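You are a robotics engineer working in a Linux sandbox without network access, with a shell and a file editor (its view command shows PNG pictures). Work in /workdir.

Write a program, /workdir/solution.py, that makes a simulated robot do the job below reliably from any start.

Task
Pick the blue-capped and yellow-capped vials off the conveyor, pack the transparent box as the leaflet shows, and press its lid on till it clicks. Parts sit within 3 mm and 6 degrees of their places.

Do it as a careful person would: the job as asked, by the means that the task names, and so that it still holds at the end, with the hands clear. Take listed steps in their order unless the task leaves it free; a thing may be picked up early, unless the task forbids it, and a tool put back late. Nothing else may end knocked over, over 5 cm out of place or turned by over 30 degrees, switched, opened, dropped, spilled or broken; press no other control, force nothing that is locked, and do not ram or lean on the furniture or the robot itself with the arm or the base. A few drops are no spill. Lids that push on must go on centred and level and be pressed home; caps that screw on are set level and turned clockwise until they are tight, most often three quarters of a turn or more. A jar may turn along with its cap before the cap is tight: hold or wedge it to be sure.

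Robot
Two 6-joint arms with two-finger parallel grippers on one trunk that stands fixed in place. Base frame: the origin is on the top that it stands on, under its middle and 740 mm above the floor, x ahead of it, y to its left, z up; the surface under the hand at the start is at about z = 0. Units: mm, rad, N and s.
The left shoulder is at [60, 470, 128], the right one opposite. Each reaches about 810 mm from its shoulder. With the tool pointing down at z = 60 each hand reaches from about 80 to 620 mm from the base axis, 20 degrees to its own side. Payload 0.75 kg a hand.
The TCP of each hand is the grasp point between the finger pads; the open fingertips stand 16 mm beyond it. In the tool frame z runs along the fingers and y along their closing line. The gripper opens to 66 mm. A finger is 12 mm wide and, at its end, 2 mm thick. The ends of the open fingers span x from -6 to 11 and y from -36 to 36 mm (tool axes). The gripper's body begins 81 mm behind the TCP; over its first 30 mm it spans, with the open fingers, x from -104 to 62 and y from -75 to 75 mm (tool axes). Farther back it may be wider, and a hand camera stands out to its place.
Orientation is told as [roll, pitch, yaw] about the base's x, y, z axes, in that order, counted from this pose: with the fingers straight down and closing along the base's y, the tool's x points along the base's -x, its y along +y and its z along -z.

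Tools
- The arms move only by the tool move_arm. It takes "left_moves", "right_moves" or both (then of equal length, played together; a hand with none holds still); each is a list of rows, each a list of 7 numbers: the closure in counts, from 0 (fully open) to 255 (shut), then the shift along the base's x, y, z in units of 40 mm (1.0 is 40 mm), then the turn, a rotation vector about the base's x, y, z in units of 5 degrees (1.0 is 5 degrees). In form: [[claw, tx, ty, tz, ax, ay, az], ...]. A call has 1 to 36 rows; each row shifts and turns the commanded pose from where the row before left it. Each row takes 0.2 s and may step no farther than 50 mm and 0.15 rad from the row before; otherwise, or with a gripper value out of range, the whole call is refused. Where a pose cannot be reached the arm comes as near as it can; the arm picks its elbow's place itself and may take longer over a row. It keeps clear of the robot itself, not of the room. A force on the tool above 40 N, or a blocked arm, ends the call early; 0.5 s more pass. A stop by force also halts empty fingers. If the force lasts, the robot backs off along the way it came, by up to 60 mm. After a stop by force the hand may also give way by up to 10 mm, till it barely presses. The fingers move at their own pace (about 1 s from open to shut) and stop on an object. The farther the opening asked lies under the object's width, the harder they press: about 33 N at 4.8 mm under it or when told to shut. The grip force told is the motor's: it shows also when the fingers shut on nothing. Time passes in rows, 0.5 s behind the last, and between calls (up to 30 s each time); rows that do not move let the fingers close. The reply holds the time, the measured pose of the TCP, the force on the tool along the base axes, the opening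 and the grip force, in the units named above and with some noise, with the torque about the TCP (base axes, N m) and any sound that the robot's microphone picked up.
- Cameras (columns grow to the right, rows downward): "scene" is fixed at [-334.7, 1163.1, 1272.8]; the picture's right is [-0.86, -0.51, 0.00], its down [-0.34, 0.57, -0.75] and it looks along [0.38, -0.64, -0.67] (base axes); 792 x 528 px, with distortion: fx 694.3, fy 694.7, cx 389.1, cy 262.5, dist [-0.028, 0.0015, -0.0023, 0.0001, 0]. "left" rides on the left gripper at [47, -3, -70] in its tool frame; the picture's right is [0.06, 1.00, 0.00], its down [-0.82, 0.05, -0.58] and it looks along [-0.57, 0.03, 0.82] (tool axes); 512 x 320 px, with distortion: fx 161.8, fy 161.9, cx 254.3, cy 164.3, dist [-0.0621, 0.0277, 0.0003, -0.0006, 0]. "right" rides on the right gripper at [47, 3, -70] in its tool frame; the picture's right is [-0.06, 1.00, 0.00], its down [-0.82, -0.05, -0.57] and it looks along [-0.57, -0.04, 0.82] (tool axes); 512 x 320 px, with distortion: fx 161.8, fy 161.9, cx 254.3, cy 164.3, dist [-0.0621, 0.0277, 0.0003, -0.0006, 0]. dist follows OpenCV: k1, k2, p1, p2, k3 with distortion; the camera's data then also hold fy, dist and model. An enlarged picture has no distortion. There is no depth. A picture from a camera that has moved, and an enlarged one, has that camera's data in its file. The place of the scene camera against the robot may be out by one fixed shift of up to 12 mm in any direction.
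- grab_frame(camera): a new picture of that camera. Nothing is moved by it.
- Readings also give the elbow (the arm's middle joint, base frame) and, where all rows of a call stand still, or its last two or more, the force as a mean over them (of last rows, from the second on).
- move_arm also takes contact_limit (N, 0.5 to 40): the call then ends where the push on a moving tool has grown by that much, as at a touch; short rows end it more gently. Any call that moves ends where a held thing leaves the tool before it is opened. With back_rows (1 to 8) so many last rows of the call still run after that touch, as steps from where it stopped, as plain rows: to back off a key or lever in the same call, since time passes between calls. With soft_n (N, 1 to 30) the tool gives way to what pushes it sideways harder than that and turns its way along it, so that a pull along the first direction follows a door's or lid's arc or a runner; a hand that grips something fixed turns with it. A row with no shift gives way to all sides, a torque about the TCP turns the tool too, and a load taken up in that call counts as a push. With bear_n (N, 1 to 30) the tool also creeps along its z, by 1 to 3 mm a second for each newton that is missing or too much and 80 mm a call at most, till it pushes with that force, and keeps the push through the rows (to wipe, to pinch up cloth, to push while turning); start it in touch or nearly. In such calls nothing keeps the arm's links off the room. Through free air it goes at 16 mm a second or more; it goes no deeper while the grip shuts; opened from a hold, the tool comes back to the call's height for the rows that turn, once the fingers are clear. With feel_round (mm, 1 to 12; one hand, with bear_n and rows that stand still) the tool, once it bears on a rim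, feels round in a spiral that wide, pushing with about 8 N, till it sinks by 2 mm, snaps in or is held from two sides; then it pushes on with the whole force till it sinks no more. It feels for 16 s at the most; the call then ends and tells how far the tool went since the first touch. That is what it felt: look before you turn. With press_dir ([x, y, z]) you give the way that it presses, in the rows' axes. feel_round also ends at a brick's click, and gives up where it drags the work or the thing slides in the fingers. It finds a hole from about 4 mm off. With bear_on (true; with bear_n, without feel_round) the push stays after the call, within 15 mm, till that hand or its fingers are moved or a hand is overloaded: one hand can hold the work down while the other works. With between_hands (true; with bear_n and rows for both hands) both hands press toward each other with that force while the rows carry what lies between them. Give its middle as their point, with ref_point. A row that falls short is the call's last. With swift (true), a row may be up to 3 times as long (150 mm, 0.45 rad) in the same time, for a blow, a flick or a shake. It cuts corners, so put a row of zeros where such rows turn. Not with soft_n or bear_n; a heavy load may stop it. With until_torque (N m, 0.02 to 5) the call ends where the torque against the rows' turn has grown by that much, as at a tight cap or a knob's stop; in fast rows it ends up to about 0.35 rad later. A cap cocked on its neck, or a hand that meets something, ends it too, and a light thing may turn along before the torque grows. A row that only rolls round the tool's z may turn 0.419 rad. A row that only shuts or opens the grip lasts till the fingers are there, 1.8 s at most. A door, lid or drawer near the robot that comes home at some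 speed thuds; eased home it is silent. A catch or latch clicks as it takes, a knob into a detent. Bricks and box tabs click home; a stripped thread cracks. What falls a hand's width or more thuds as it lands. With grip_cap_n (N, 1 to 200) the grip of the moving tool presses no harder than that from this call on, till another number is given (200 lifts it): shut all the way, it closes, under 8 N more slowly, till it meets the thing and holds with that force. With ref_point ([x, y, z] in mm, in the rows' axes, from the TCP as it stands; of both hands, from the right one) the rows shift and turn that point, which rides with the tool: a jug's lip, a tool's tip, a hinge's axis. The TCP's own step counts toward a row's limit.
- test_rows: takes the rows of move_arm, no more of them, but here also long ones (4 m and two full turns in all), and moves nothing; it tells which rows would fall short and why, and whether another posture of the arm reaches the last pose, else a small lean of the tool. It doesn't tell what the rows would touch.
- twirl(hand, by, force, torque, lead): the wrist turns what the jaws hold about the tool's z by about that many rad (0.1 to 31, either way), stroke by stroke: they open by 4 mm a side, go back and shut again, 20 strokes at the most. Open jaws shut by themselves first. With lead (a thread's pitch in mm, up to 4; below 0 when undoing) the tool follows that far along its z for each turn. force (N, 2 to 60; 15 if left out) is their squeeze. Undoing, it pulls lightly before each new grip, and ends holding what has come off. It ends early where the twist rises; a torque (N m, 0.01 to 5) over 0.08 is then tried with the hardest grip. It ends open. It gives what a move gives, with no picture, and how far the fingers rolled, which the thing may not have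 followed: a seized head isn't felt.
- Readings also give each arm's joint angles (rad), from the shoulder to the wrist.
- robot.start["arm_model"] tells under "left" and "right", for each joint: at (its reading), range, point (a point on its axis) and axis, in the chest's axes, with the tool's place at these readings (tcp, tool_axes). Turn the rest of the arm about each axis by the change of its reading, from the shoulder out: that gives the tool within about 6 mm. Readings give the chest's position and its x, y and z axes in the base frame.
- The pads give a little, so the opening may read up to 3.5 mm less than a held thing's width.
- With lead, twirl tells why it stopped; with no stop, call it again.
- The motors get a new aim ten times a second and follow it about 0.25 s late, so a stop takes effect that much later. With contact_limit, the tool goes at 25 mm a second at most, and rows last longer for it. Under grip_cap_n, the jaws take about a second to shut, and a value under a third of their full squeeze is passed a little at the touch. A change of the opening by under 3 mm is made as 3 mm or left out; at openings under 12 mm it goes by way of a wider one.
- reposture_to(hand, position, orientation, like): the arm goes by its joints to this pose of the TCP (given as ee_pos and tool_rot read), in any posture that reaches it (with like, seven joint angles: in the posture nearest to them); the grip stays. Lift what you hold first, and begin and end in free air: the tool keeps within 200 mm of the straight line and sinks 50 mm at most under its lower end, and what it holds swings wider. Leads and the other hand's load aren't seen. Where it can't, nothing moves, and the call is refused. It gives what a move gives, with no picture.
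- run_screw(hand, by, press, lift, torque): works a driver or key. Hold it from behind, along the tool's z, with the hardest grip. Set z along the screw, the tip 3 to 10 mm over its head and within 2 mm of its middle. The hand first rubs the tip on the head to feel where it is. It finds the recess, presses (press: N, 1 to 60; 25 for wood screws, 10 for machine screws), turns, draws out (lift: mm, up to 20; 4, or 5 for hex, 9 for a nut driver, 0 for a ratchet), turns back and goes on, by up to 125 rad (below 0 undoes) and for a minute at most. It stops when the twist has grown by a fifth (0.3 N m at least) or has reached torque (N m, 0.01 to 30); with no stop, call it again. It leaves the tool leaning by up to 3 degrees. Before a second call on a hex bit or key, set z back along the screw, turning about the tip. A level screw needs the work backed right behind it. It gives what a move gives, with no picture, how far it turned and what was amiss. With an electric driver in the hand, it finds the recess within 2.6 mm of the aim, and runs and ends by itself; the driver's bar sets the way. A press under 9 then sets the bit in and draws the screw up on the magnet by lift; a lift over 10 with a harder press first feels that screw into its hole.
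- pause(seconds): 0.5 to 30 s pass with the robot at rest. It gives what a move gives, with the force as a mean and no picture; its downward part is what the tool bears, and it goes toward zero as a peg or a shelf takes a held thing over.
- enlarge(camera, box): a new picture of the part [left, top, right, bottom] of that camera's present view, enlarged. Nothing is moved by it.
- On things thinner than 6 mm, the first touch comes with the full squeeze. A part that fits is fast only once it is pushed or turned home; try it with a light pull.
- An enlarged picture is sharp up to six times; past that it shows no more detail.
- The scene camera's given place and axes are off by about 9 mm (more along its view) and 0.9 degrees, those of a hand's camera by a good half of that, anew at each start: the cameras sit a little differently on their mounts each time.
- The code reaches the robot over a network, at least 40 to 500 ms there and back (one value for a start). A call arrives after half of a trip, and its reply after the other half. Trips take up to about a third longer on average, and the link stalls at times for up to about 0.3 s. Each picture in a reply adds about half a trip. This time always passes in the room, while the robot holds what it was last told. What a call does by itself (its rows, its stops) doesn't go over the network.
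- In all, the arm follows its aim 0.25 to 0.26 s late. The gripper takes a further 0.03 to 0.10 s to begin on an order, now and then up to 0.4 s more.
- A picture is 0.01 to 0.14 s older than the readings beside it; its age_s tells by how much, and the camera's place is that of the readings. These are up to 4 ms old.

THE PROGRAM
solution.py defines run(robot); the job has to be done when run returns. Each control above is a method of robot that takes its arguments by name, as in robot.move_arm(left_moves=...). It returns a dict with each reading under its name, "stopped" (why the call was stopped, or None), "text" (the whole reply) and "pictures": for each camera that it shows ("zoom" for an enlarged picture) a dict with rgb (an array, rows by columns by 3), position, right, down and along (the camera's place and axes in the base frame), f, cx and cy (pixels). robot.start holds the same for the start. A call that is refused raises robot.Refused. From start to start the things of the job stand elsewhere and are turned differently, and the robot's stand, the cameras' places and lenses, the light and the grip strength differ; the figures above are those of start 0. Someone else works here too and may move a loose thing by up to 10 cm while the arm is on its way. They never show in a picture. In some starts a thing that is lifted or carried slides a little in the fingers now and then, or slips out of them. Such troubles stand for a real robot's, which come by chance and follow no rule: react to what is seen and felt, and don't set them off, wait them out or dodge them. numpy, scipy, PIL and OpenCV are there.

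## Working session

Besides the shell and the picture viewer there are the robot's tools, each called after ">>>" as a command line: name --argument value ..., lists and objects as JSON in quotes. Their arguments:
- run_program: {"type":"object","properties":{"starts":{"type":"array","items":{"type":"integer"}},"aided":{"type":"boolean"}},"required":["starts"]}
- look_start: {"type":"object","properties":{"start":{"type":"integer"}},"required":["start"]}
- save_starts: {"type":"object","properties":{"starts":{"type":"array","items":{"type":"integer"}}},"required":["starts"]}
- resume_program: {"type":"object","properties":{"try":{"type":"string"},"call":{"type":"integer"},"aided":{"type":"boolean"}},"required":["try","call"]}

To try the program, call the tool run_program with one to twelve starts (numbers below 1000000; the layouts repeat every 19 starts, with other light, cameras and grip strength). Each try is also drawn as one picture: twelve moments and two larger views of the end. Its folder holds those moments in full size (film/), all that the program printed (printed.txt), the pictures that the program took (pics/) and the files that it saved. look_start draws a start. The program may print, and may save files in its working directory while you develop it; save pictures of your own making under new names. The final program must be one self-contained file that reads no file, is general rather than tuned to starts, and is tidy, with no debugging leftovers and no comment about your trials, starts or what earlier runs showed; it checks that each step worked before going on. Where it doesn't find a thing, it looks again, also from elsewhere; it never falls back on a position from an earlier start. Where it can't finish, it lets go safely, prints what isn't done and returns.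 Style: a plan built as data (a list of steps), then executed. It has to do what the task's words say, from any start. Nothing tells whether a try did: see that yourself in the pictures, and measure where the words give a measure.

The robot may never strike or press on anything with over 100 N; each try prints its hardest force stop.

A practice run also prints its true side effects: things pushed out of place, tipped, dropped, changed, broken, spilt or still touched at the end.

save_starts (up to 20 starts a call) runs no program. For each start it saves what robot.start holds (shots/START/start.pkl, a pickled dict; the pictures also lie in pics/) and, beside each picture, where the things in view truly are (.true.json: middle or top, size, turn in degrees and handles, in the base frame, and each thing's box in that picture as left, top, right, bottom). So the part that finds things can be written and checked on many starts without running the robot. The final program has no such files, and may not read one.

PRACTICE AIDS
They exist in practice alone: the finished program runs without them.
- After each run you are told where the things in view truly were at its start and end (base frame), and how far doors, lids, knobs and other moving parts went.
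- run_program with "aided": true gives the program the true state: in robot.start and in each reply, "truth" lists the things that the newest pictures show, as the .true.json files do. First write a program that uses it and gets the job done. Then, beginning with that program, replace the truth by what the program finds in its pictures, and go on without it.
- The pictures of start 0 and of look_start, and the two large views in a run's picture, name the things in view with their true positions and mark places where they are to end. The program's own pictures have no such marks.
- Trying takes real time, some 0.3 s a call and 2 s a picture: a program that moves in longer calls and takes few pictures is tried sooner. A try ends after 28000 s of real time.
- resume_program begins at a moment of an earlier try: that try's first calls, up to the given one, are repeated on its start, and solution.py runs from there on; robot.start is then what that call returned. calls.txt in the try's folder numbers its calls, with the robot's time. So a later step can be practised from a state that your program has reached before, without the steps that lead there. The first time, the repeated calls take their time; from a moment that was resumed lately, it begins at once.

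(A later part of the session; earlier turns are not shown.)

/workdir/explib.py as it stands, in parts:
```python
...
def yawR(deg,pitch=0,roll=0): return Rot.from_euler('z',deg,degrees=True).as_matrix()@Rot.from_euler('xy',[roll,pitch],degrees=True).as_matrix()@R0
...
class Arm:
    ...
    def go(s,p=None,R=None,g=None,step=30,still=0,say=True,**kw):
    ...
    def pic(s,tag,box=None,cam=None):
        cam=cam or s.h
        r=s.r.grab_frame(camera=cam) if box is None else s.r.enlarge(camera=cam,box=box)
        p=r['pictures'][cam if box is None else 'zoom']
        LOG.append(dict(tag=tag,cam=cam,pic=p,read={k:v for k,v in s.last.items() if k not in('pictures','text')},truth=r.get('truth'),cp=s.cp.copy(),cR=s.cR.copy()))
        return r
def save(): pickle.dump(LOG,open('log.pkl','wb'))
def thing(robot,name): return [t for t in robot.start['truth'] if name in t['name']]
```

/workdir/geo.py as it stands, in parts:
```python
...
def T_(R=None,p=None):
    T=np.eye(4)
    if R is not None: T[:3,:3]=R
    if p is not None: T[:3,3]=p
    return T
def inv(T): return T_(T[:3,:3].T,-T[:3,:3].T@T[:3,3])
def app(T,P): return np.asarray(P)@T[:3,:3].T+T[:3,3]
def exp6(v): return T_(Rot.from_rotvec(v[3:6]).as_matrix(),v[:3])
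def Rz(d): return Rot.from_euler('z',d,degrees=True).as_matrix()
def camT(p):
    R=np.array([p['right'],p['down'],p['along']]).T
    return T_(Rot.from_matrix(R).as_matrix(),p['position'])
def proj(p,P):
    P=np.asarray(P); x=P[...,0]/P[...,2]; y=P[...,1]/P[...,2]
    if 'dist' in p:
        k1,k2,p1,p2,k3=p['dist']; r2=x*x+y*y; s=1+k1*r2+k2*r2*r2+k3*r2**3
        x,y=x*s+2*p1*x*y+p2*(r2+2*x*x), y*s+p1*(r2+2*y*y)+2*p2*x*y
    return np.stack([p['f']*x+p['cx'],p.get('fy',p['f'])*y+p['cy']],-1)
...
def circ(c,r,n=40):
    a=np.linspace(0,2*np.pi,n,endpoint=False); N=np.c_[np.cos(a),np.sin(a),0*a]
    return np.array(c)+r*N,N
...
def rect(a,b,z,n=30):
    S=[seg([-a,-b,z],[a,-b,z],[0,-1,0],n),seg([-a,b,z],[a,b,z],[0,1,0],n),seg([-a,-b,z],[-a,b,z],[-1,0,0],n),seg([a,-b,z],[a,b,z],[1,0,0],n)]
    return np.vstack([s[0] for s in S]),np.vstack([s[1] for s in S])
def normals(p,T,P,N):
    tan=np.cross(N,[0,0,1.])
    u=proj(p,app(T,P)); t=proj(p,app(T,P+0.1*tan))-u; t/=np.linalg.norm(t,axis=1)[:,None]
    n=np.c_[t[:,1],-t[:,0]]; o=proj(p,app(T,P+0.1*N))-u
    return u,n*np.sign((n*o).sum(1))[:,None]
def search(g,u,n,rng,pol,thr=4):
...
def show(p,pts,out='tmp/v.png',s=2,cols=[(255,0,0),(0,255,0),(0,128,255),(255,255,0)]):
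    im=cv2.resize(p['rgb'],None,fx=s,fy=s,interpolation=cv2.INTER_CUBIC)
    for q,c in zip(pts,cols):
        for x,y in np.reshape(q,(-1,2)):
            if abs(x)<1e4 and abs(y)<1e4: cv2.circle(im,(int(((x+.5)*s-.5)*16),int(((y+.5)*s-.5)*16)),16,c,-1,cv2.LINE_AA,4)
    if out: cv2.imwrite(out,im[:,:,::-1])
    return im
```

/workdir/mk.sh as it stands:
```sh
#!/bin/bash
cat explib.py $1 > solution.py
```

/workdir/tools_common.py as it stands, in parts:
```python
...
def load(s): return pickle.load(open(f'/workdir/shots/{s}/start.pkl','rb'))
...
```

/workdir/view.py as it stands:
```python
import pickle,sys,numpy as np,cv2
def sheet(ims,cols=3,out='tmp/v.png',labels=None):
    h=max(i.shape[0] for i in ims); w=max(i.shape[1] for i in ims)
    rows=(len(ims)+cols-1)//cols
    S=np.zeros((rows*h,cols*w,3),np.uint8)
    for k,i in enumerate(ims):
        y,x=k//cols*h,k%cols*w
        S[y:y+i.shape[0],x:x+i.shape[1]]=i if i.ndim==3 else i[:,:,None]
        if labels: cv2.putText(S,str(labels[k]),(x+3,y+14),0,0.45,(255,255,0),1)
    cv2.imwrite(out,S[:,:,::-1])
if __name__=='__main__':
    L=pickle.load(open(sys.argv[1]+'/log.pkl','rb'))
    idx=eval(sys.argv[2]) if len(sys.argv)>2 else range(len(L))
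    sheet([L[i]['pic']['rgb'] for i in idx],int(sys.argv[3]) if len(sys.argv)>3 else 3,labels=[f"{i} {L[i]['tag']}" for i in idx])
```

View /workdir/tmp/v.png

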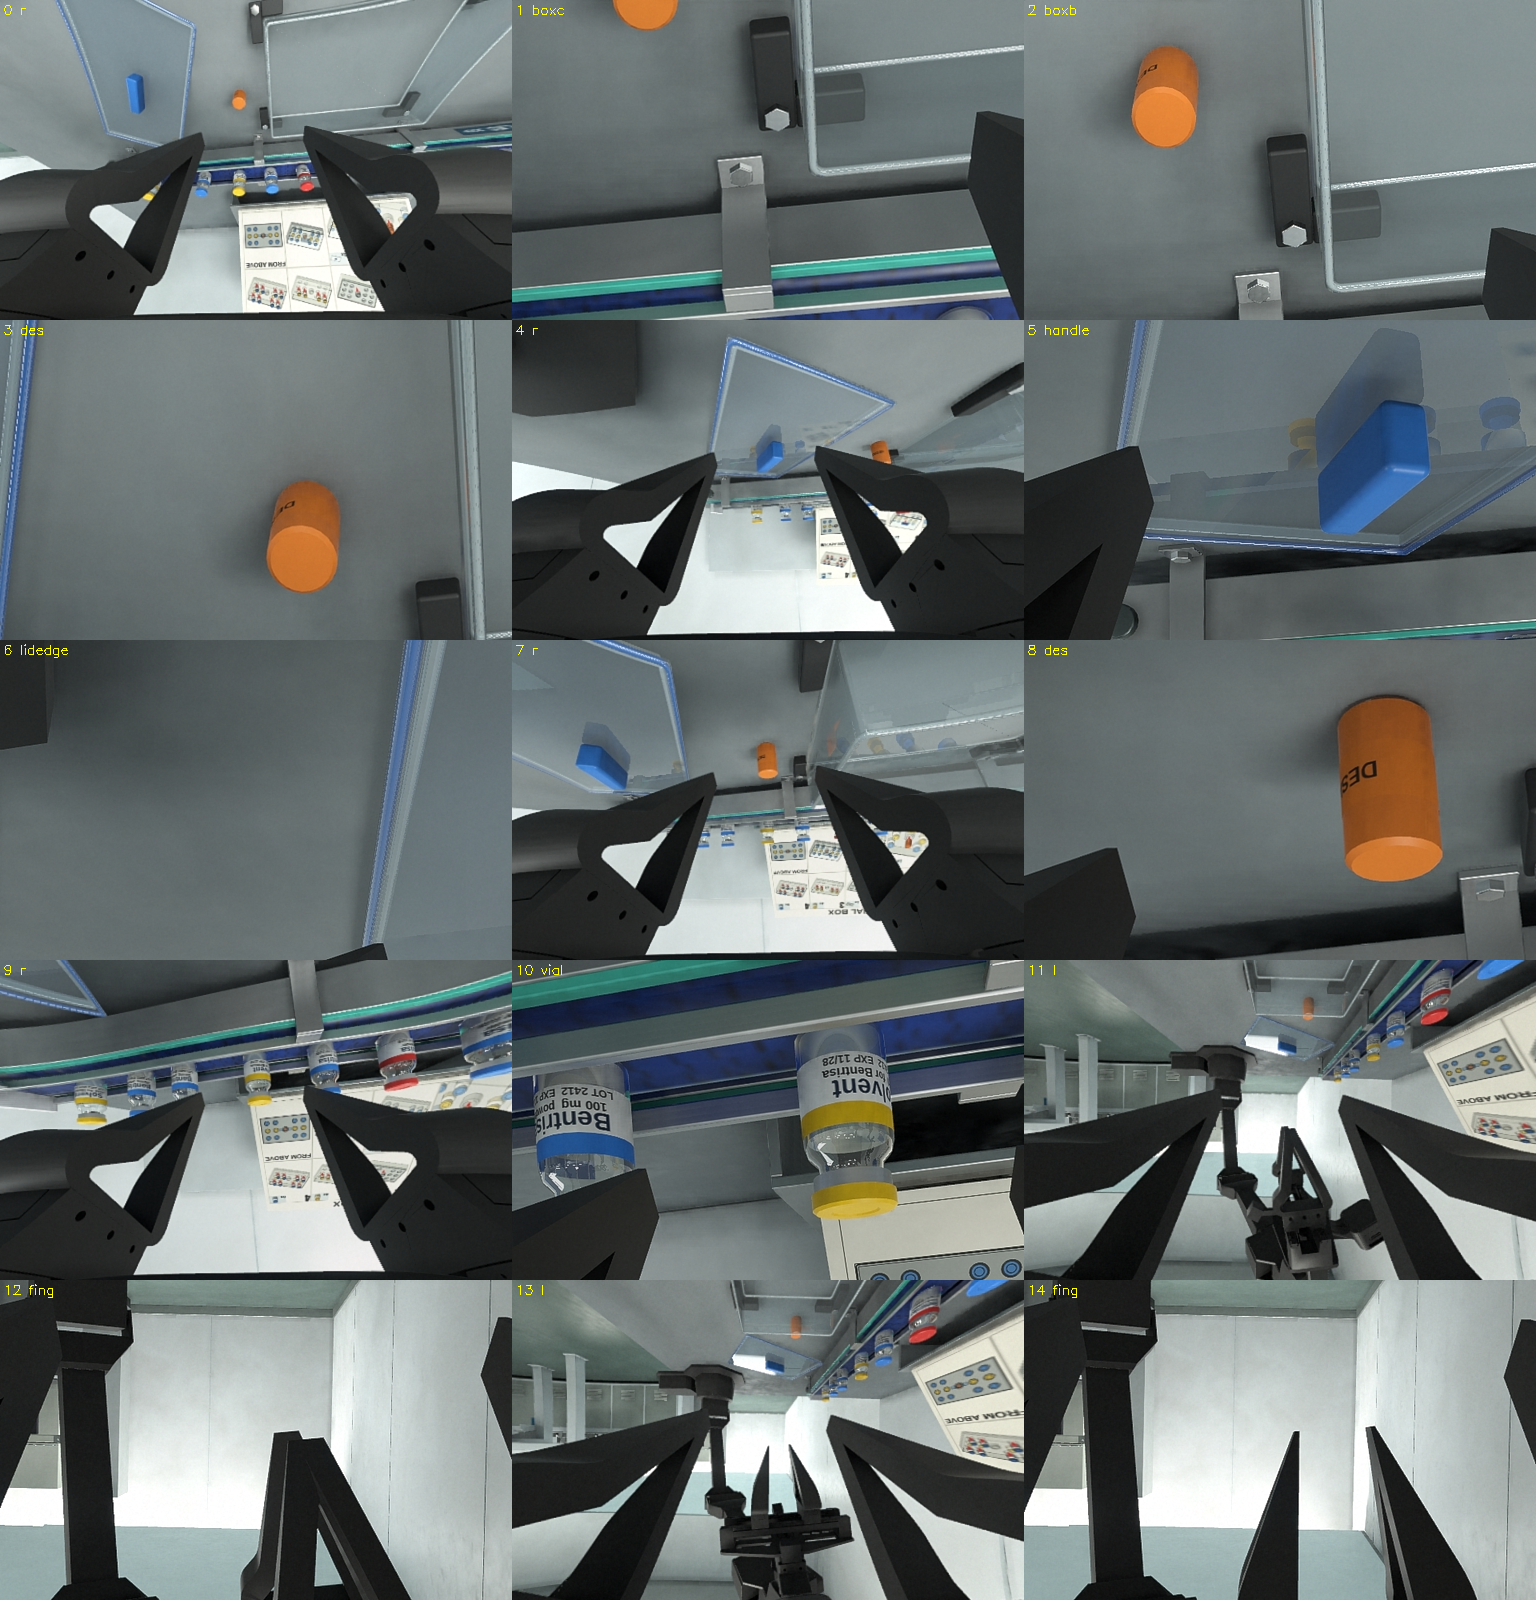

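```bash
cd /workdir; cat > e3.py <<'E'
def run(robot):
    L=Arm(robot,'left'); R=Arm(robot,'right')
    rng=np.random.default_rng(1)
    R.go([250,-400,250],yawR(0),say=False)
    ins=np.array(thing(robot,'insert')[0]['centre']); red=thing(robot,'red-')[0]['centre']
    box=np.array([red[0]-159,red[1]+59,0])
    def look(A,c,tag,n,yaw0):
        for k in range(n):
            yaw=yaw0+rng.uniform(-60,60); lean=rng.uniform(-5,25); z=rng.uniform(150,210) if tag=='box' else rng.uniform(90,200)
            Rr=yawR(yaw,-lean)
            back=(z+50)*np.tan(np.radians(lean+8))-50
            p=np.array([c[0],c[1],z])-back*np.array([np.cos(np.radians(yaw)),np.sin(np.radians(yaw)),0])+np.r_[rng.uniform(-25,25,2),0]
            w=p-200*Rr[:,2]-np.array([60,470 if A.h=='left' else -470,128])
            if np.linalg.norm(w)>590 or np.hypot(*w[:2])<130 or np.hypot(*p[:2])<170: continue
            A.cp=A.p.copy(); A.cR=A.R.copy()
            r=A.go(p,Rr,still=5,say=False)
            A.pic(tag)
    look(L,ins,'ins',14,-10)
    L.go([250,250,220],yawR(-30),say=False)
    look(L,box,'box',12,-40)
    L.go([250,400,250],yawR(0),say=False)
    look(R,box,'box',14,40)
    save()
E
./mk.sh e3.py
```

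```text
(no output)
```

>>> run_program --starts '[18,0]' --aided true

```text
start 18: the program ran to its end; ended at 130 s after 71 calls; force stops 0; side effects: none; picture: runs/006_start18/film.png
truly, at the start (base frame, mm): vial insert middle [127.0, 235.0, 19.0], turned -65.0 degrees; blue-capped sample vial middle [435.0, 325.0, 74.0], turned -102.0 degrees; blue-capped sample vial middle [436.0, 265.0, 74.0], turned -87.0 degrees; yellow-capped solvent vial middle [421.0, 383.0, 74.0], turned -111.0 degrees; blue-capped sample vial middle [432.0, 152.0, 74.0], turned -117.0 degrees; blue-capped sample vial middle [421.0, 82.0, 74.0], turned 57.0 degrees; yellow-capped solvent vial middle [429.0, 33.0, 74.0], turned -91.0 degrees; blue-capped sample vial middle [426.0, -26.0, 74.0], turned -84.0 degrees; blue-capped sample vial middle [434.0, -146.0, 74.0], turned -117.0 degrees; yellow-capped solvent vial middle [434.0, -207.0, 74.0], turned -138.0 degrees; blue-capped sample vial middle [428.0, -278.0, 74.0], turned -89.0 degrees; blue-capped sample vial middle [427.0, -325.0, 74.0], turned -108.0 degrees; yellow-capped solvent vial middle [428.0, -387.0, 74.0], turned -125.0 degrees; desiccant canister middle [297.0, -186.0, 16.0], turned 4.0 degrees; transparent lid middle [267.0, -340.0, 16.0], turned 151.0 degrees; red-capped sample vial middle [434.0, -84.0, 74.0], turned -134.0 degrees
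truly, at the end (base frame, mm): vial insert middle [127.0, 235.0, 19.0], turned -65.0 degrees; blue-capped sample vial middle [435.0, 325.0, 74.0], turned -102.0 degrees; blue-capped sample vial middle [436.0, 265.0, 74.0], turned -87.0 degrees; yellow-capped solvent vial middle [421.0, 383.0, 74.0], turned -111.0 degrees; blue-capped sample vial middle [432.0, 152.0, 74.0], turned -117.0 degrees; blue-capped sample vial middle [421.0, 82.0, 74.0], turned 57.0 degrees; yellow-capped solvent vial middle [429.0, 33.0, 74.0], turned -91.0 degrees; blue-capped sample vial middle [426.0, -26.0, 74.0], turned -84.0 degrees; blue-capped sample vial middle [434.0, -146.0, 74.0], turned -117.0 degrees; yellow-capped solvent vial middle [434.0, -207.0, 74.0], turned -138.0 degrees; blue-capped sample vial middle [428.0, -278.0, 74.0], turned -89.0 degrees; blue-capped sample vial middle [427.0, -325.0, 74.0], turned -108.0 degrees; yellow-capped solvent vial middle [428.0, -387.0, 74.0], turned -125.0 degrees; desiccant canister middle [297.0, -186.0, 16.0], turned 4.0 degrees; transparent lid middle [267.0, -340.0, 16.0], turned 151.0 degrees; large transparent box middle [275.0, -25.0, 31.0], turned -90.0 degrees

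start 0: the program ran to its end; ended at 91 s after 57 calls; force stops 0; side effects: none; picture: runs/006_start0/film.png
truly, at the start (base frame, mm): vial insert middle [243.0, 385.0, 19.0], turned 99.0 degrees; blue-capped sample vial middle [439.0, 426.0, 74.0], turned -99.0 degrees; blue-capped sample vial middle [428.0, 365.0, 74.0], turned -101.0 degrees; yellow-capped solvent vial middle [426.0, 315.0, 74.0], turned -135.0 degrees; blue-capped sample vial middle [432.0, 252.0, 74.0], turned -117.0 degrees; blue-capped sample vial middle [435.0, 195.0, 74.0], turned -50.0 degrees; yellow-capped solvent vial middle [429.0, 133.0, 74.0], turned -91.0 degrees; blue-capped sample vial middle [426.0, 74.0, 74.0], turned -84.0 degrees; blue-capped sample vial middle [434.0, -46.0, 74.0], turned -117.0 degrees; yellow-capped solvent vial middle [434.0, -107.0, 74.0], turned -138.0 degrees; blue-capped sample vial middle [437.0, -333.0, 74.0], turned 63.0 degrees; blue-capped sample vial middle [427.0, -225.0, 74.0], turned -108.0 degrees; yellow-capped solvent vial middle [428.0, -287.0, 74.0], turned -125.0 degrees; desiccant canister middle [125.0, -103.0, 16.0], turned 106.0 degrees; transparent lid middle [229.0, -258.0, 16.0], turned -143.0 degrees; red-capped sample vial middle [434.0, 16.0, 74.0], turned -134.0 degrees
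truly, at the end (base frame, mm): vial insert middle [243.0, 385.0, 19.0], turned 99.0 degrees; blue-capped sample vial middle [439.0, 426.0, 74.0], turned -99.0 degrees; blue-capped sample vial middle [428.0, 365.0, 74.0], turned -101.0 degrees; yellow-capped solvent vial middle [426.0, 315.0, 74.0], turned -135.0 degrees; blue-capped sample vial middle [432.0, 252.0, 74.0], turned -117.0 degrees; blue-capped sample vial middle [435.0, 195.0, 74.0], turned -50.0 degrees; yellow-capped solvent vial middle [429.0, 133.0, 74.0], turned -91.0 degrees; blue-capped sample vial middle [434.0, -46.0, 74.0], turned -117.0 degrees; yellow-capped solvent vial middle [434.0, -107.0, 74.0], turned -138.0 degrees; blue-capped sample vial middle [437.0, -333.0, 74.0], turned 63.0 degrees; blue-capped sample vial middle [427.0, -225.0, 74.0], turned -108.0 degrees; yellow-capped solvent vial middle [428.0, -287.0, 74.0], turned -125.0 degrees; desiccant canister middle [125.0, -103.0, 16.0], turned 106.0 degrees; transparent lid middle [229.0, -258.0, 16.0], turned -143.0 degrees; large transparent box middle [275.0, 75.0, 31.0], turned -90.0 degrees; red-capped sample vial middle [434.0, 16.0, 74.0], turned -134.0 degrees
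```

```bash
cd /workdir; cat >> geo.py <<'E'
def ridge(g,u,n,rng,wpx,thr=3):
    s=np.arange(-rng-8,rng+8.01,0.25)
    tn=np.c_[-n[:,1],n[:,0]]
    v=0
    for k in (-2,-1,0,1,2):
        X=u[:,None]+s[None,:,None]*n[:,None]+k*tn[:,None]
        v=v+map_coordinates(g,[X[...,1],X[...,0]],order=1,mode='nearest')/5
    h=np.clip(np.round(np.broadcast_to(wpx,len(u))*2),2,14).astype(int)[:,None]   # half width in samples
    c=np.cumsum(v,1); idx=np.arange(32,len(s)-32)[None]; r=np.arange(len(u))[:,None]
    box=lambda a,b:(c[r,b]-c[r,a-1])/(b-a+1)
    mid=box(idx-h,idx+h); lo=box(idx-2*h-2,idx-h-2); hi=box(idx+h+2,idx+2*h+2)
    d=mid-np.maximum(lo,hi); ss=s[32:-32]
    k=d.argmax(1); m=d[r[:,0],k]
    w=np.clip(d-0.6*m[:,None],0,None)*(np.abs(ss[None]-ss[k][:,None])<1.6)
    off=(w*ss).sum(1)/(w.sum(1)+1e-9)
    ok=(m>thr)&(k>0)&(k<len(ss)-1)&(u[:,0]>3)&(u[:,1]>3)&(u[:,0]<g.shape[1]-4)&(u[:,1]<g.shape[0]-4)&(np.minimum(lo,hi)[r[:,0],k]>55)
    return u+off[:,None]*n,ok
def ins_model():
    H=[[x,y,19] for y in(-41,0,41) for x in(-86,-45,45,86)]
    S=[circ(h,12.87,24) for h in H]; pol=[np.ones(24*12)]
    S.append(rect(111.45,66.4,19)); pol.append(-np.ones(120))
    S.append(circ([0,0,38],10.6,24)); pol.append(np.ones(24))
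    return np.vstack([s[0] for s in S]),np.vstack([s[1] for s in S]),np.concatenate(pol)
def box_model(sh=(114.5,69.5,60.5,114.5,69.5,3)):
    S=[rect(*sh[:3],40),rect(*sh[3:],40)]
    return np.vstack([s[0] for s in S]),np.vstack([s[1] for s in S]),None
def fit(p,T,model,rngs,g=None):
    P,N,pol=model
    if g is None: g=gaussian_filter(p['rgb'].mean(2),0.6)
    for rng in rngs:
        u,n=normals(p,T,P,N); Z=app(T,P)
        e,ok=search(g,u,n,rng,pol) if pol is not None else ridge(g,u,n,rng,3*p['f']/Z[:,2])
        ok&=(Z[:,2]>10)&(np.hypot(Z[:,0],Z[:,1])<2*Z[:,2])
        f=lambda x:np.r_[((proj(p,app(exp6(x)@T,P))-e)*n).sum(1)[ok],x[:3]*0.003*rng,x[3:]*1.0*rng]
        s=least_squares(f,np.zeros(6),loss='cauchy',f_scale=rng/6,x_scale=[1,1,1,.005,.005,.005]); T=exp6(s.x)@T
    return T,(np.abs(s.fun[:-6])<0.6).sum(),ok.sum()
def coarse(p,T,model,g=None):
    P,N,pol=model
    if g is None: g=gaussian_filter(p['rgb'].mean(2),0.6)
    best=None
    for a in np.radians([-4,-2,0,2,4]):
      for b in np.radians([-4,0,4]):
        T1=exp6(np.r_[0,0,0,a,b,0])@T
        r=fit(p,T1,model,[12,8,4,2],g)
        if best is None or r[1]>best[1]: best=r
    return best
E
cat > g2.py <<'E'
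from geo import *
from view import sheet
import sys
for run,bx in (('006_start18',(275,-25)),('006_start0',(275,75))):
    L=pickle.load(open(f'runs/{run}/log.pkl','rb'))
    ins=[t for l in L for t in l['truth'] if 'insert' in t['name']][0]
    W={'ins':T_(Rz(ins['yaw']),[*ins['centre'][:2],0]),'box':T_(Rz(-90),[*bx,0])}
    M={'ins':ins_model(),'box':box_model()}
    ims=[]
    for l in L:
        p=l['pic']; T,n,m=coarse(p,inv(camT(p))@W[l['tag']],M[l['tag']]); T,n,m=fit(p,T,M[l['tag']],[3,2,2])
        l['T']=T; l['n']=n; l['W']=W[l['tag']]
        C=W[l['tag']]@inv(T); E=inv(camT(p))@C
        print(l['cam'],l['tag'],n,m,'dpos',(C[:3,3]-p['position']).round(1),'drot',np.degrees(Rot.from_matrix(C[:3,:3]@camT(p)[:3,:3].T).as_rotvec()).round(2),'cam',E[:3,3].round(1),np.degrees(Rot.from_matrix(E[:3,:3]).as_rotvec()).round(2))
        ims.append(show(p,[proj(p,app(T,M[l['tag']][0]))[::3]],None,s=1))
    pickle.dump(L,open(f'tmp/{run}.pkl','wb'))
    sheet(ims[-20::3],3,f'tmp/{run}.png')
E
time python3 g2.py
```

```text
left ins 354 357 dpos [ 1.2 -6.5 -2.7] drot [-0.73 -1.29 -2.45] cam [-6.3 -1.5  3. ] [-1.29 -2.44  0.75]
left ins 382 382 dpos [ 1.  -7.1 -3.2] drot [-0.98 -1.41 -2.31] cam [-6.5 -0.9  4.3] [-1.62 -2.21  0.88]
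left ins 390 391 dpos [ 1.1 -3.4 -3.9] drot [-0.53 -1.54 -2.22] cam [-3.4 -3.2  2.6] [-1.12 -2.4   0.77]
left ins 352 353 dpos [ 0.9 -4.7 -6.1] drot [-0.88 -1.83 -2.06] cam [-4.4 -1.9  6.1] [-1.98 -1.56  1.43]
left ins 301 305 dpos [ 0.8 -2.8 -5.3] drot [-0.31 -1.93 -2.07] cam [-2.9 -3.5  3.9] [-1.67 -2.09  0.97]
left ins 384 391 dpos [ 1.3 -3.9 -3.8] drot [-0.67 -1.37 -2.23] cam [-4.  -3.   2.6] [-1.01 -2.39  0.75]
left ins 328 330 dpos [ 1.2 -3.9 -6. ] drot [-0.62 -2.   -1.94] cam [-3.8 -2.1  5.8] [-2.03 -1.46  1.37]
left ins 383 385 dpos [-0.2 -1.7 -5.5] drot [-0.31 -1.85 -1.98] cam [-1.2 -4.   3.9] [-1.17 -2.31  0.87]
left ins 425 425 dpos [ 0.9 -4.8 -2.7] drot [-0.84 -1.1  -2.15] cam [-4.8 -2.4  1.7] [-0.86 -2.38  0.41]
left ins 417 419 dpos [ 1.6 -5.4 -4.4] drot [-0.98 -1.59 -1.96] cam [-5.2 -1.7  4.6] [-1.68 -1.97  0.79]
left ins 397 398 dpos [ 1.1 -4.5 -3. ] drot [-0.59 -1.32 -2.41] cam [-4.5 -2.6  1.8] [-1.04 -2.51  0.72]
left ins 299 299 dpos [ 1.  -5.1 -6.3] drot [-0.89 -1.77 -1.9 ] cam [-3.8 -0.   7.3] [-1.97 -0.76  1.75]
left ins 310 312 dpos [ 1.3 -5.7 -5.4] drot [-0.81 -1.82 -1.9 ] cam [-4.2  0.3  6.8] [-1.99 -0.85  1.71]
left box 161 191 dpos [-7.9 -8.1 -8.2] drot [-1.28 -3.36 -1.47] cam [-9.2 -1.4 10.4] [-1.91  1.13  3.19]
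left box 224 261 dpos [-10.2  -9.4   1.1] drot [-0.2  -3.39 -1.27] cam [-9.5  7.2  7.1] [0.09 1.27 3.39]
left box 213 245 dpos [ -5.6   0.7 -10. ] drot [-1.85 -3.49 -1.73] cam [ -1.4 -10.6   4.3] [-3.94 -1.55  0.8 ]
left box 106 193 dpos [-4.3 -2.7 -7.1] drot [-2.18 -2.67 -2.2 ] cam [-4.  -4.3  6.5] [-2.09 -0.27  3.51]
left box 187 228 dpos [-2.7 -0.2 -8.7] drot [-1.63 -3.01 -1.96] cam [-1.2 -7.9  4.4] [-3.41 -1.74  0.94]
left box 131 164 dpos [ -6.1 -10.3  -7.4] drot [-0.79 -3.58 -1.48] cam [-10.7  -2.1   8.8] [-2.66  0.62  2.86]
left box 124 190 dpos [-2.7  2.9 -8.8] drot [-3.29 -1.87 -2.09] cam [-2.1 -8.3  4.5] [-3.51 -0.4   2.49]
left box 191 263 dpos [ 0.9 -7.  -2.9] drot [-0.82 -1.77 -1.93] cam [-5.9 -0.1  4.9] [-1.97 -1.53  1.15]
right box 201 224 dpos [-2.6  1.1 13.4] drot [-0.9   2.26 -3.48] cam [  1.8   8.3 -10.7] [ 2.37 -2.79  2.14]
right box 162 224 dpos [ -7.1 -17.3   5.7] drot [ 3.19  1.69 -2.59] cam [  0.2  -8.8 -17.5] [-2.38  0.1   3.75]
right box 183 222 dpos [-0.3  1.9 12.3] drot [-1.09  1.93 -3.7 ] cam [ 1.7  8.5 -8.8] [ 1.64 -3.74  1.39]
right box 164 170 dpos [ 9.6 14.2 -9.2] drot [ 0.44  3.37 -3.06] cam [-4.5  7.5 17.4] [0.66 0.74 4.47]
right box 126 155 dpos [-4.9 -9.9 12.8] drot [ 1.55  1.9  -3.22] cam [  5.6   0.9 -16. ] [-1.71 -0.7   3.6 ]
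right box 168 169 dpos [12.1  1.3 -4.5] drot [ 1.3   3.68 -2.51] cam [-10.3   2.3   7.5] [0.44 1.61 4.33]
right box 166 181 dpos [-4.2  1.3 -4.8] drot [ 0.92  0.39 -3.89] cam [ 2.9 -5.8 -0.4] [ 0.01 -2.82  2.85]
right box 190 232 dpos [ 2.9 12.1 20.1] drot [-2.6   3.41 -3.12] cam [ 11.4  17.7 -10.8] [ 3.86 -3.46  1.14]
right box 158 166 dpos [10.6 12.5 -5.3] drot [ 0.46  3.62 -3.31] cam [-5.1  8.9 13.8] [0.9  0.65 4.8 ]
right box 150 186 dpos [ -2.4 -27.2   3.2] drot [ 5.08  2.09 -2.  ] cam [ -8.6 -16.6 -20.1] [-3.86  1.53  4.11]
right box 161 205 dpos [-3.3 -9.6  9.8] drot [ 1.31  2.32 -3.75] cam [-8.7  6.1 -9.4] [ 1.97 -2.44  3.37]
right box 174 218 dpos [ -8.7 -11.   10.3] drot [ 1.64  1.67 -3.37] cam [  5.5  -1.  -16.5] [-1.22 -1.13  3.74]
right box 205 252 dpos [ 0.8  2.6 18.4] drot [-1.27  3.28 -3.51] cam [  1.7  13.7 -12.5] [ 3.51 -1.86  3.  ]
left ins 384 386 dpos [-3.8 -3.1 10. ] drot [-2.59  1.28  1.49] cam [ -1.4   4.  -10.3] [ 2.2  -0.21 -2.38]
left ins 406 407 dpos [-1.8 -1.5  9.5] drot [-2.76  0.71  1.53] cam [-2.   4.2 -8.6] [ 0.11 -1.48 -2.87]
left ins 354 354 dpos [-1.6 -2.5 10.1] drot [-2.77  0.21  1.5 ] cam [-1.6  4.2 -9.5] [ 1.3  -1.06 -2.68]
left ins 393 405 dpos [-4.  -3.6 10.1] drot [-2.67  1.13  1.35] cam [ -2.1   4.  -10.6] [ 1.98 -0.42 -2.47]
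left ins 387 388 dpos [-1.1 -1.3  9.5] drot [-2.85  0.37  1.33] cam [-1.5  4.4 -8.4] [ 0.13 -1.65 -2.7 ]
left ins 379 381 dpos [-0.2 -1.9 11.2] drot [-2.76  0.39  1.43] cam [ -1.1   4.7 -10.3] [ 2.19 -0.76 -2.11]
left ins 379 383 dpos [-5.8 -2.8  8.9] drot [-2.21  1.64  1.6 ] cam [ -1.2   3.3 -10.5] [ 2.16  0.29 -2.32]
left ins 377 377 dpos [-0.6  1.9  7.7] drot [-2.67 -1.57  1.05] cam [ 0.2  5.3 -5.9] [-3.13  0.69 -0.62]
left ins 356 356 dpos [-1.  -1.   8.2] drot [-2.82  0.63  1.35] cam [-1.4  3.9 -7.3] [-1.04 -1.65 -2.52]
left ins 351 352 dpos [-1.7 -1.1  8.6] drot [-2.86  0.41  1.35] cam [-1.8  4.3 -7.5] [-1.2  -1.36 -2.63]
left box 170 208 dpos [-6.3  3.   4.7] drot [-2.64  0.51  0.98] cam [-5.6  0.1 -6.3] [-2.49 -0.11 -1.41]
left box 201 256 dpos [5.3 6.2 3.4] drot [-3.37  2.9   1.12] cam [ 4.7 -1.5 -7.3] [-3.6  -0.95 -2.68]
left box 229 254 dpos [-8.2  4.7  6.5] drot [-2.78  0.48  0.59] cam [  2.2  -3.2 -10.8] [-0.37 -1.82 -2.21]
left box 154 170 dpos [-4.4 -2.5  6.8] drot [-1.92  0.3   2.02] cam [-4.7  6.8 -2. ] [-2.    1.36 -1.42]
left box 187 238 dpos [-4.1  5.5  8.7] drot [-2.85  1.14  0.32] cam [  4.5   0.8 -10.1] [ 0.4  -2.26 -2.06]
left box 170 206 dpos [7.7 5.3 9.8] drot [-2.86  3.92  0.84] cam [ 9.3  6.7 -7.3] [ 0.71 -3.55 -3.34]
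left box 220 263 dpos [-6.   3.7  7.3] drot [-2.49  1.05  0.77] cam [  1.8  -0.2 -10. ] [ 0.22 -1.5  -2.37]
left box 138 177 dpos [-6.1  5.3  6.2] drot [-2.84  0.48  1.12] cam [-2.3 -0.9 -9.9] [-2.11 -0.61 -2.17]
left box 139 177 dpos [-5.  18.7  6.5] drot [-5.26  0.5  -0.2 ] cam [  3.2 -12.4 -15.9] [-4.58 -2.34 -1.25]
left box 126 196 dpos [ 0.  12.4  5.2] drot [-4.21  1.83  0.6 ] cam [  1.8  -6.1 -11.8] [-3.89 -1.55 -1.97]
left box 202 293 dpos [-8.  -3.5 12.3] drot [-0.3   2.26  1.48] cam [ -6.5   7.2 -11.5] [ 1.91  0.51 -1.86]
left box 160 164 dpos [ 10.3 -10.4  -9.5] drot [-1.81  2.43  0.93] cam [ 1.8  6.9 16. ] [ 0.07 -2.   -2.46]
right box 198 232 dpos [-2.4 -6.5 -1.3] drot [-0.06  0.06  2.91] cam [-0.4 -5.6 -4.2] [ 0.16  2.17 -1.93]
right box 166 212 dpos [ 1.8 -8.  -2.9] drot [-1.38  0.49  2.34] cam [-8.  -3.4  0. ] [ 1.01  1.47 -2.1 ]
right box 155 181 dpos [-3.6 -6.3 -0.5] drot [ 0.18 -0.3   3.17] cam [ 0.7 -5.6 -4.6] [-0.18  2.04 -2.45]
right box 152 212 dpos [1.9 2.  0.7] drot [-3.8   1.18  1.16] cam [1.5 1.8 1.7] [ 2.04 -0.68 -3.54]
right box 181 207 dpos [-2.9 -5.2 -0.6] drot [ 0.14 -0.17  2.8 ] cam [ 1.2 -4.4 -3.9] [-0.08  2.02 -1.96]
real	1m46.287s
user	1m45.402s
sys	0m0.310s
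```

View /workdir/tmp/006_start0.png

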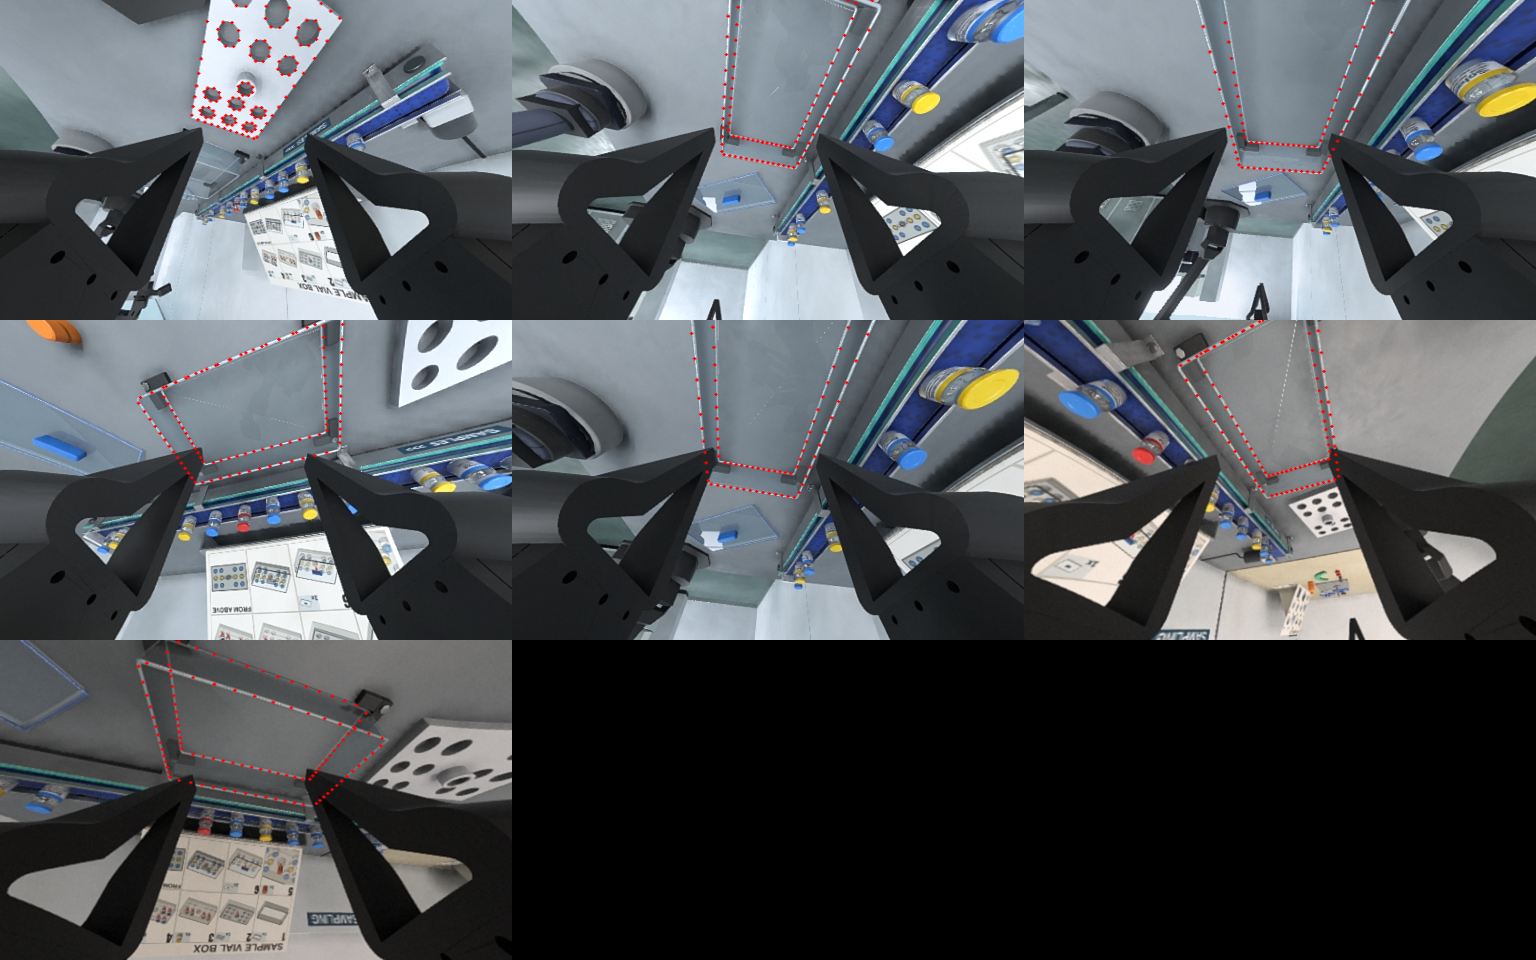

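```bash
cd /workdir; cat > g3.py <<'E'
from geo import *
from view import sheet
from scipy.sparse import lil_matrix
LL=[pickle.load(open(f'tmp/{r}.pkl','rb')) for r in('006_start18','006_start0')]
B=[l for L in LL for l in L if l['tag']=='box']
G=[gaussian_filter(l['pic']['rgb'].mean(2),0.6) for l in B]
sh=np.array([114.5,69.5,60.5,113,68,3.])
for it,rng in enumerate([5,5,4,3,3,2,2]):
    P,N,_=box_model(sh); obs=[]
    for l,g in zip(B,G):
        p=l['pic'];T=l['T']; u,n=normals(p,T,P,N); Z=app(T,P); e,ok=ridge(g,u,n,rng,3*p['f']/Z[:,2]); ok&=(Z[:,2]>10)&(np.hypot(Z[:,0],Z[:,1])<2*Z[:,2]); obs.append((e,n,ok))
    def res(x):
        s=sh.copy(); s[[1,3,4,5]]=x[:4]; P=box_model(s)[0]
        return np.concatenate([((proj(l['pic'],app(exp6(x[4+6*k:10+6*k])@l['T'],P))-o[0])*o[1]).sum(1)[o[2]] for k,(l,o) in enumerate(zip(B,obs))])
    S=lil_matrix((sum(o[2].sum() for o in obs),4+6*len(B))); a=0; S[:,:4]=1
    for k,o in enumerate(obs): S[a:a+o[2].sum(),4+6*k:10+6*k]=1; a+=o[2].sum()
    from scipy.optimize._numdiff import approx_derivative
    x=np.r_[sh[[1,3,4,5]],np.zeros(6*len(B))]
    for j in range(6):
        r=res(x); J=approx_derivative(res,x,sparsity=S).toarray(); w=1/(1+(r/(rng/6))**2)
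        x=x-np.linalg.solve(J.T@(J*w[:,None])+1e-4*np.eye(len(x)),J.T@(w*r))
    sh[[1,3,4,5]]=x[:4]
    for k,l in enumerate(B): l['T']=exp6(x[4+6*k:10+6*k])@l['T']
    print(sh.round(2),np.median(np.abs(r)).round(3))
M=box_model(sh)
for l in B:
    p=l['pic']; r=[fit(p,T,M,[8,4,2,2]) for T in (l['T'],inv(camT(p))@l['W'])]; T,n,m=max(r,key=lambda t:t[1]); l['T']=T; l['n']=n
    C=l['W']@inv(T); E=inv(camT(p))@C
    print(l['cam'],l['tag'],n,m,'dpos',(C[:3,3]-p['position']).round(1),'drot',np.degrees(Rot.from_matrix(C[:3,:3]@camT(p)[:3,:3].T).as_rotvec()).round(2))
for L,r in zip(LL,('006_start18','006_start0')): pickle.dump(L,open(f'tmp/{r}.pkl','wb'))
E
time python3 g3.py
```

```text
[114.5   69.55  60.5  112.63  68.07   2.33] 0.149
[114.5   69.54  60.5  112.59  68.04   2.38] 0.149
[114.5   69.5   60.5  112.64  68.01   2.28] 0.139
[114.5   69.43  60.5  112.83  68.02   1.96] 0.138
[114.5   69.43  60.5  112.85  68.03   1.94] 0.138
[114.5   69.39  60.5  112.68  67.91   2.19] 0.121
[114.5   69.39  60.5  112.62  67.88   2.28] 0.119
left box 220 224 dpos [-1.1 -7.5 -7.2] drot [-1.15 -1.57 -1.45]
left box 254 298 dpos [-2.4 -6.9 -7.9] drot [-1.23 -1.64 -1.38]
left box 244 249 dpos [-0.9 -5.  -7.6] drot [-0.63 -2.14 -1.44]
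left box 198 200 dpos [ -1.8 -10.2  -6.3] drot [-0.95 -1.62 -1.6 ]
left box 234 261 dpos [-0.1 -5.5 -6.9] drot [-0.53 -2.2  -1.52]
left box 187 188 dpos [-0.6 -7.9 -6.4] drot [-0.85 -1.9  -1.55]
left box 198 198 dpos [-2.2 -8.8 -7.2] drot [-0.96 -1.51 -1.37]
left box 291 295 dpos [ 0.5 -6.8 -5.8] drot [-0.72 -2.28 -1.88]
right box 258 261 dpos [-0.5 -8.  12.8] drot [ 0.93  2.79 -3.12]
right box 208 240 dpos [  1.1 -12.8  11.3] drot [ 1.92  4.05 -3.01]
right box 258 265 dpos [ 1.7 -4.  13.3] drot [ 0.18  2.57 -3.37]
right box 166 168 dpos [6.8 7.8 3.8] drot [-0.27  3.93 -3.3 ]
right box 151 163 dpos [  1.9 -10.   11.3] drot [ 1.43  3.88 -3.28]
right box 129 162 dpos [23.1  9.8 -8.8] drot [-0.09  6.04 -2.96]
right box 132 171 dpos [-1.6  2.4 -8.6] drot [ 0.92  0.55 -3.88]
right box 260 264 dpos [ 0.9 -8.4 14.4] drot [ 0.79  2.87 -2.73]
right box 132 155 dpos [10.5 12.1  3.6] drot [-0.78  4.66 -3.9 ]
right box 212 234 dpos [  1.9 -11.6  11.8] drot [ 1.88  4.09 -3.12]
right box 232 249 dpos [-1.8 -7.8  9.6] drot [ 0.76  2.67 -3.98]
right box 204 263 dpos [  0.1 -12.6  10.5] drot [ 2.11  4.07 -3.21]
right box 245 280 dpos [-0.6 -8.5 13.3] drot [ 1.24  2.85 -3.27]
left box 235 235 dpos [0.8 2.7 6.5] drot [-2.29  2.3   1.04]
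left box 265 293 dpos [0.3 5.2 5. ] drot [-3.03  1.64  1.3 ]
left box 247 253 dpos [-3.  -0.1  8.9] drot [-1.76  1.81  0.82]
left box 202 207 dpos [1.  2.8 6.3] drot [-2.42  1.92  1.71]
left box 258 261 dpos [-0.9 -0.   9.2] drot [-1.71  2.03  0.85]
left box 256 256 dpos [0.9 1.9 8.6] drot [-2.08  2.21  0.82]
left box 241 253 dpos [-2.5  0.7  8.6] drot [-1.8   1.98  0.96]
left box 202 206 dpos [-0.9  3.6  7.9] drot [-2.29  2.07  1.29]
left box 196 196 dpos [1.2 2.1 7. ] drot [-2.19  2.2   0.86]
left box 202 204 dpos [0.9 1.2 6.6] drot [-2.04  2.18  1.23]
left box 288 296 dpos [-6.3  2.1  6.2] drot [-1.29  2.05  1.15]
left box 222 225 dpos [0.7 2.8 8.3] drot [-2.21  2.24  0.85]
right box 223 247 dpos [ 4.6 -4.8  1. ] drot [-0.51  1.92  2.99]
right box 226 237 dpos [ 3.  -4.   0.1] drot [-2.27  1.26  1.92]
right box 221 231 dpos [ 4.  -4.9  0.8] drot [-0.24  1.93  3.16]
right box 235 241 dpos [ 3.6 -5.3 -0.8] drot [-2.19  1.43  1.93]
right box 223 241 dpos [ 2.9 -4.   0.7] drot [-0.26  1.62  2.8 ]
real	0m18.176s
user	0m22.133s
sys	0m0.288s
```

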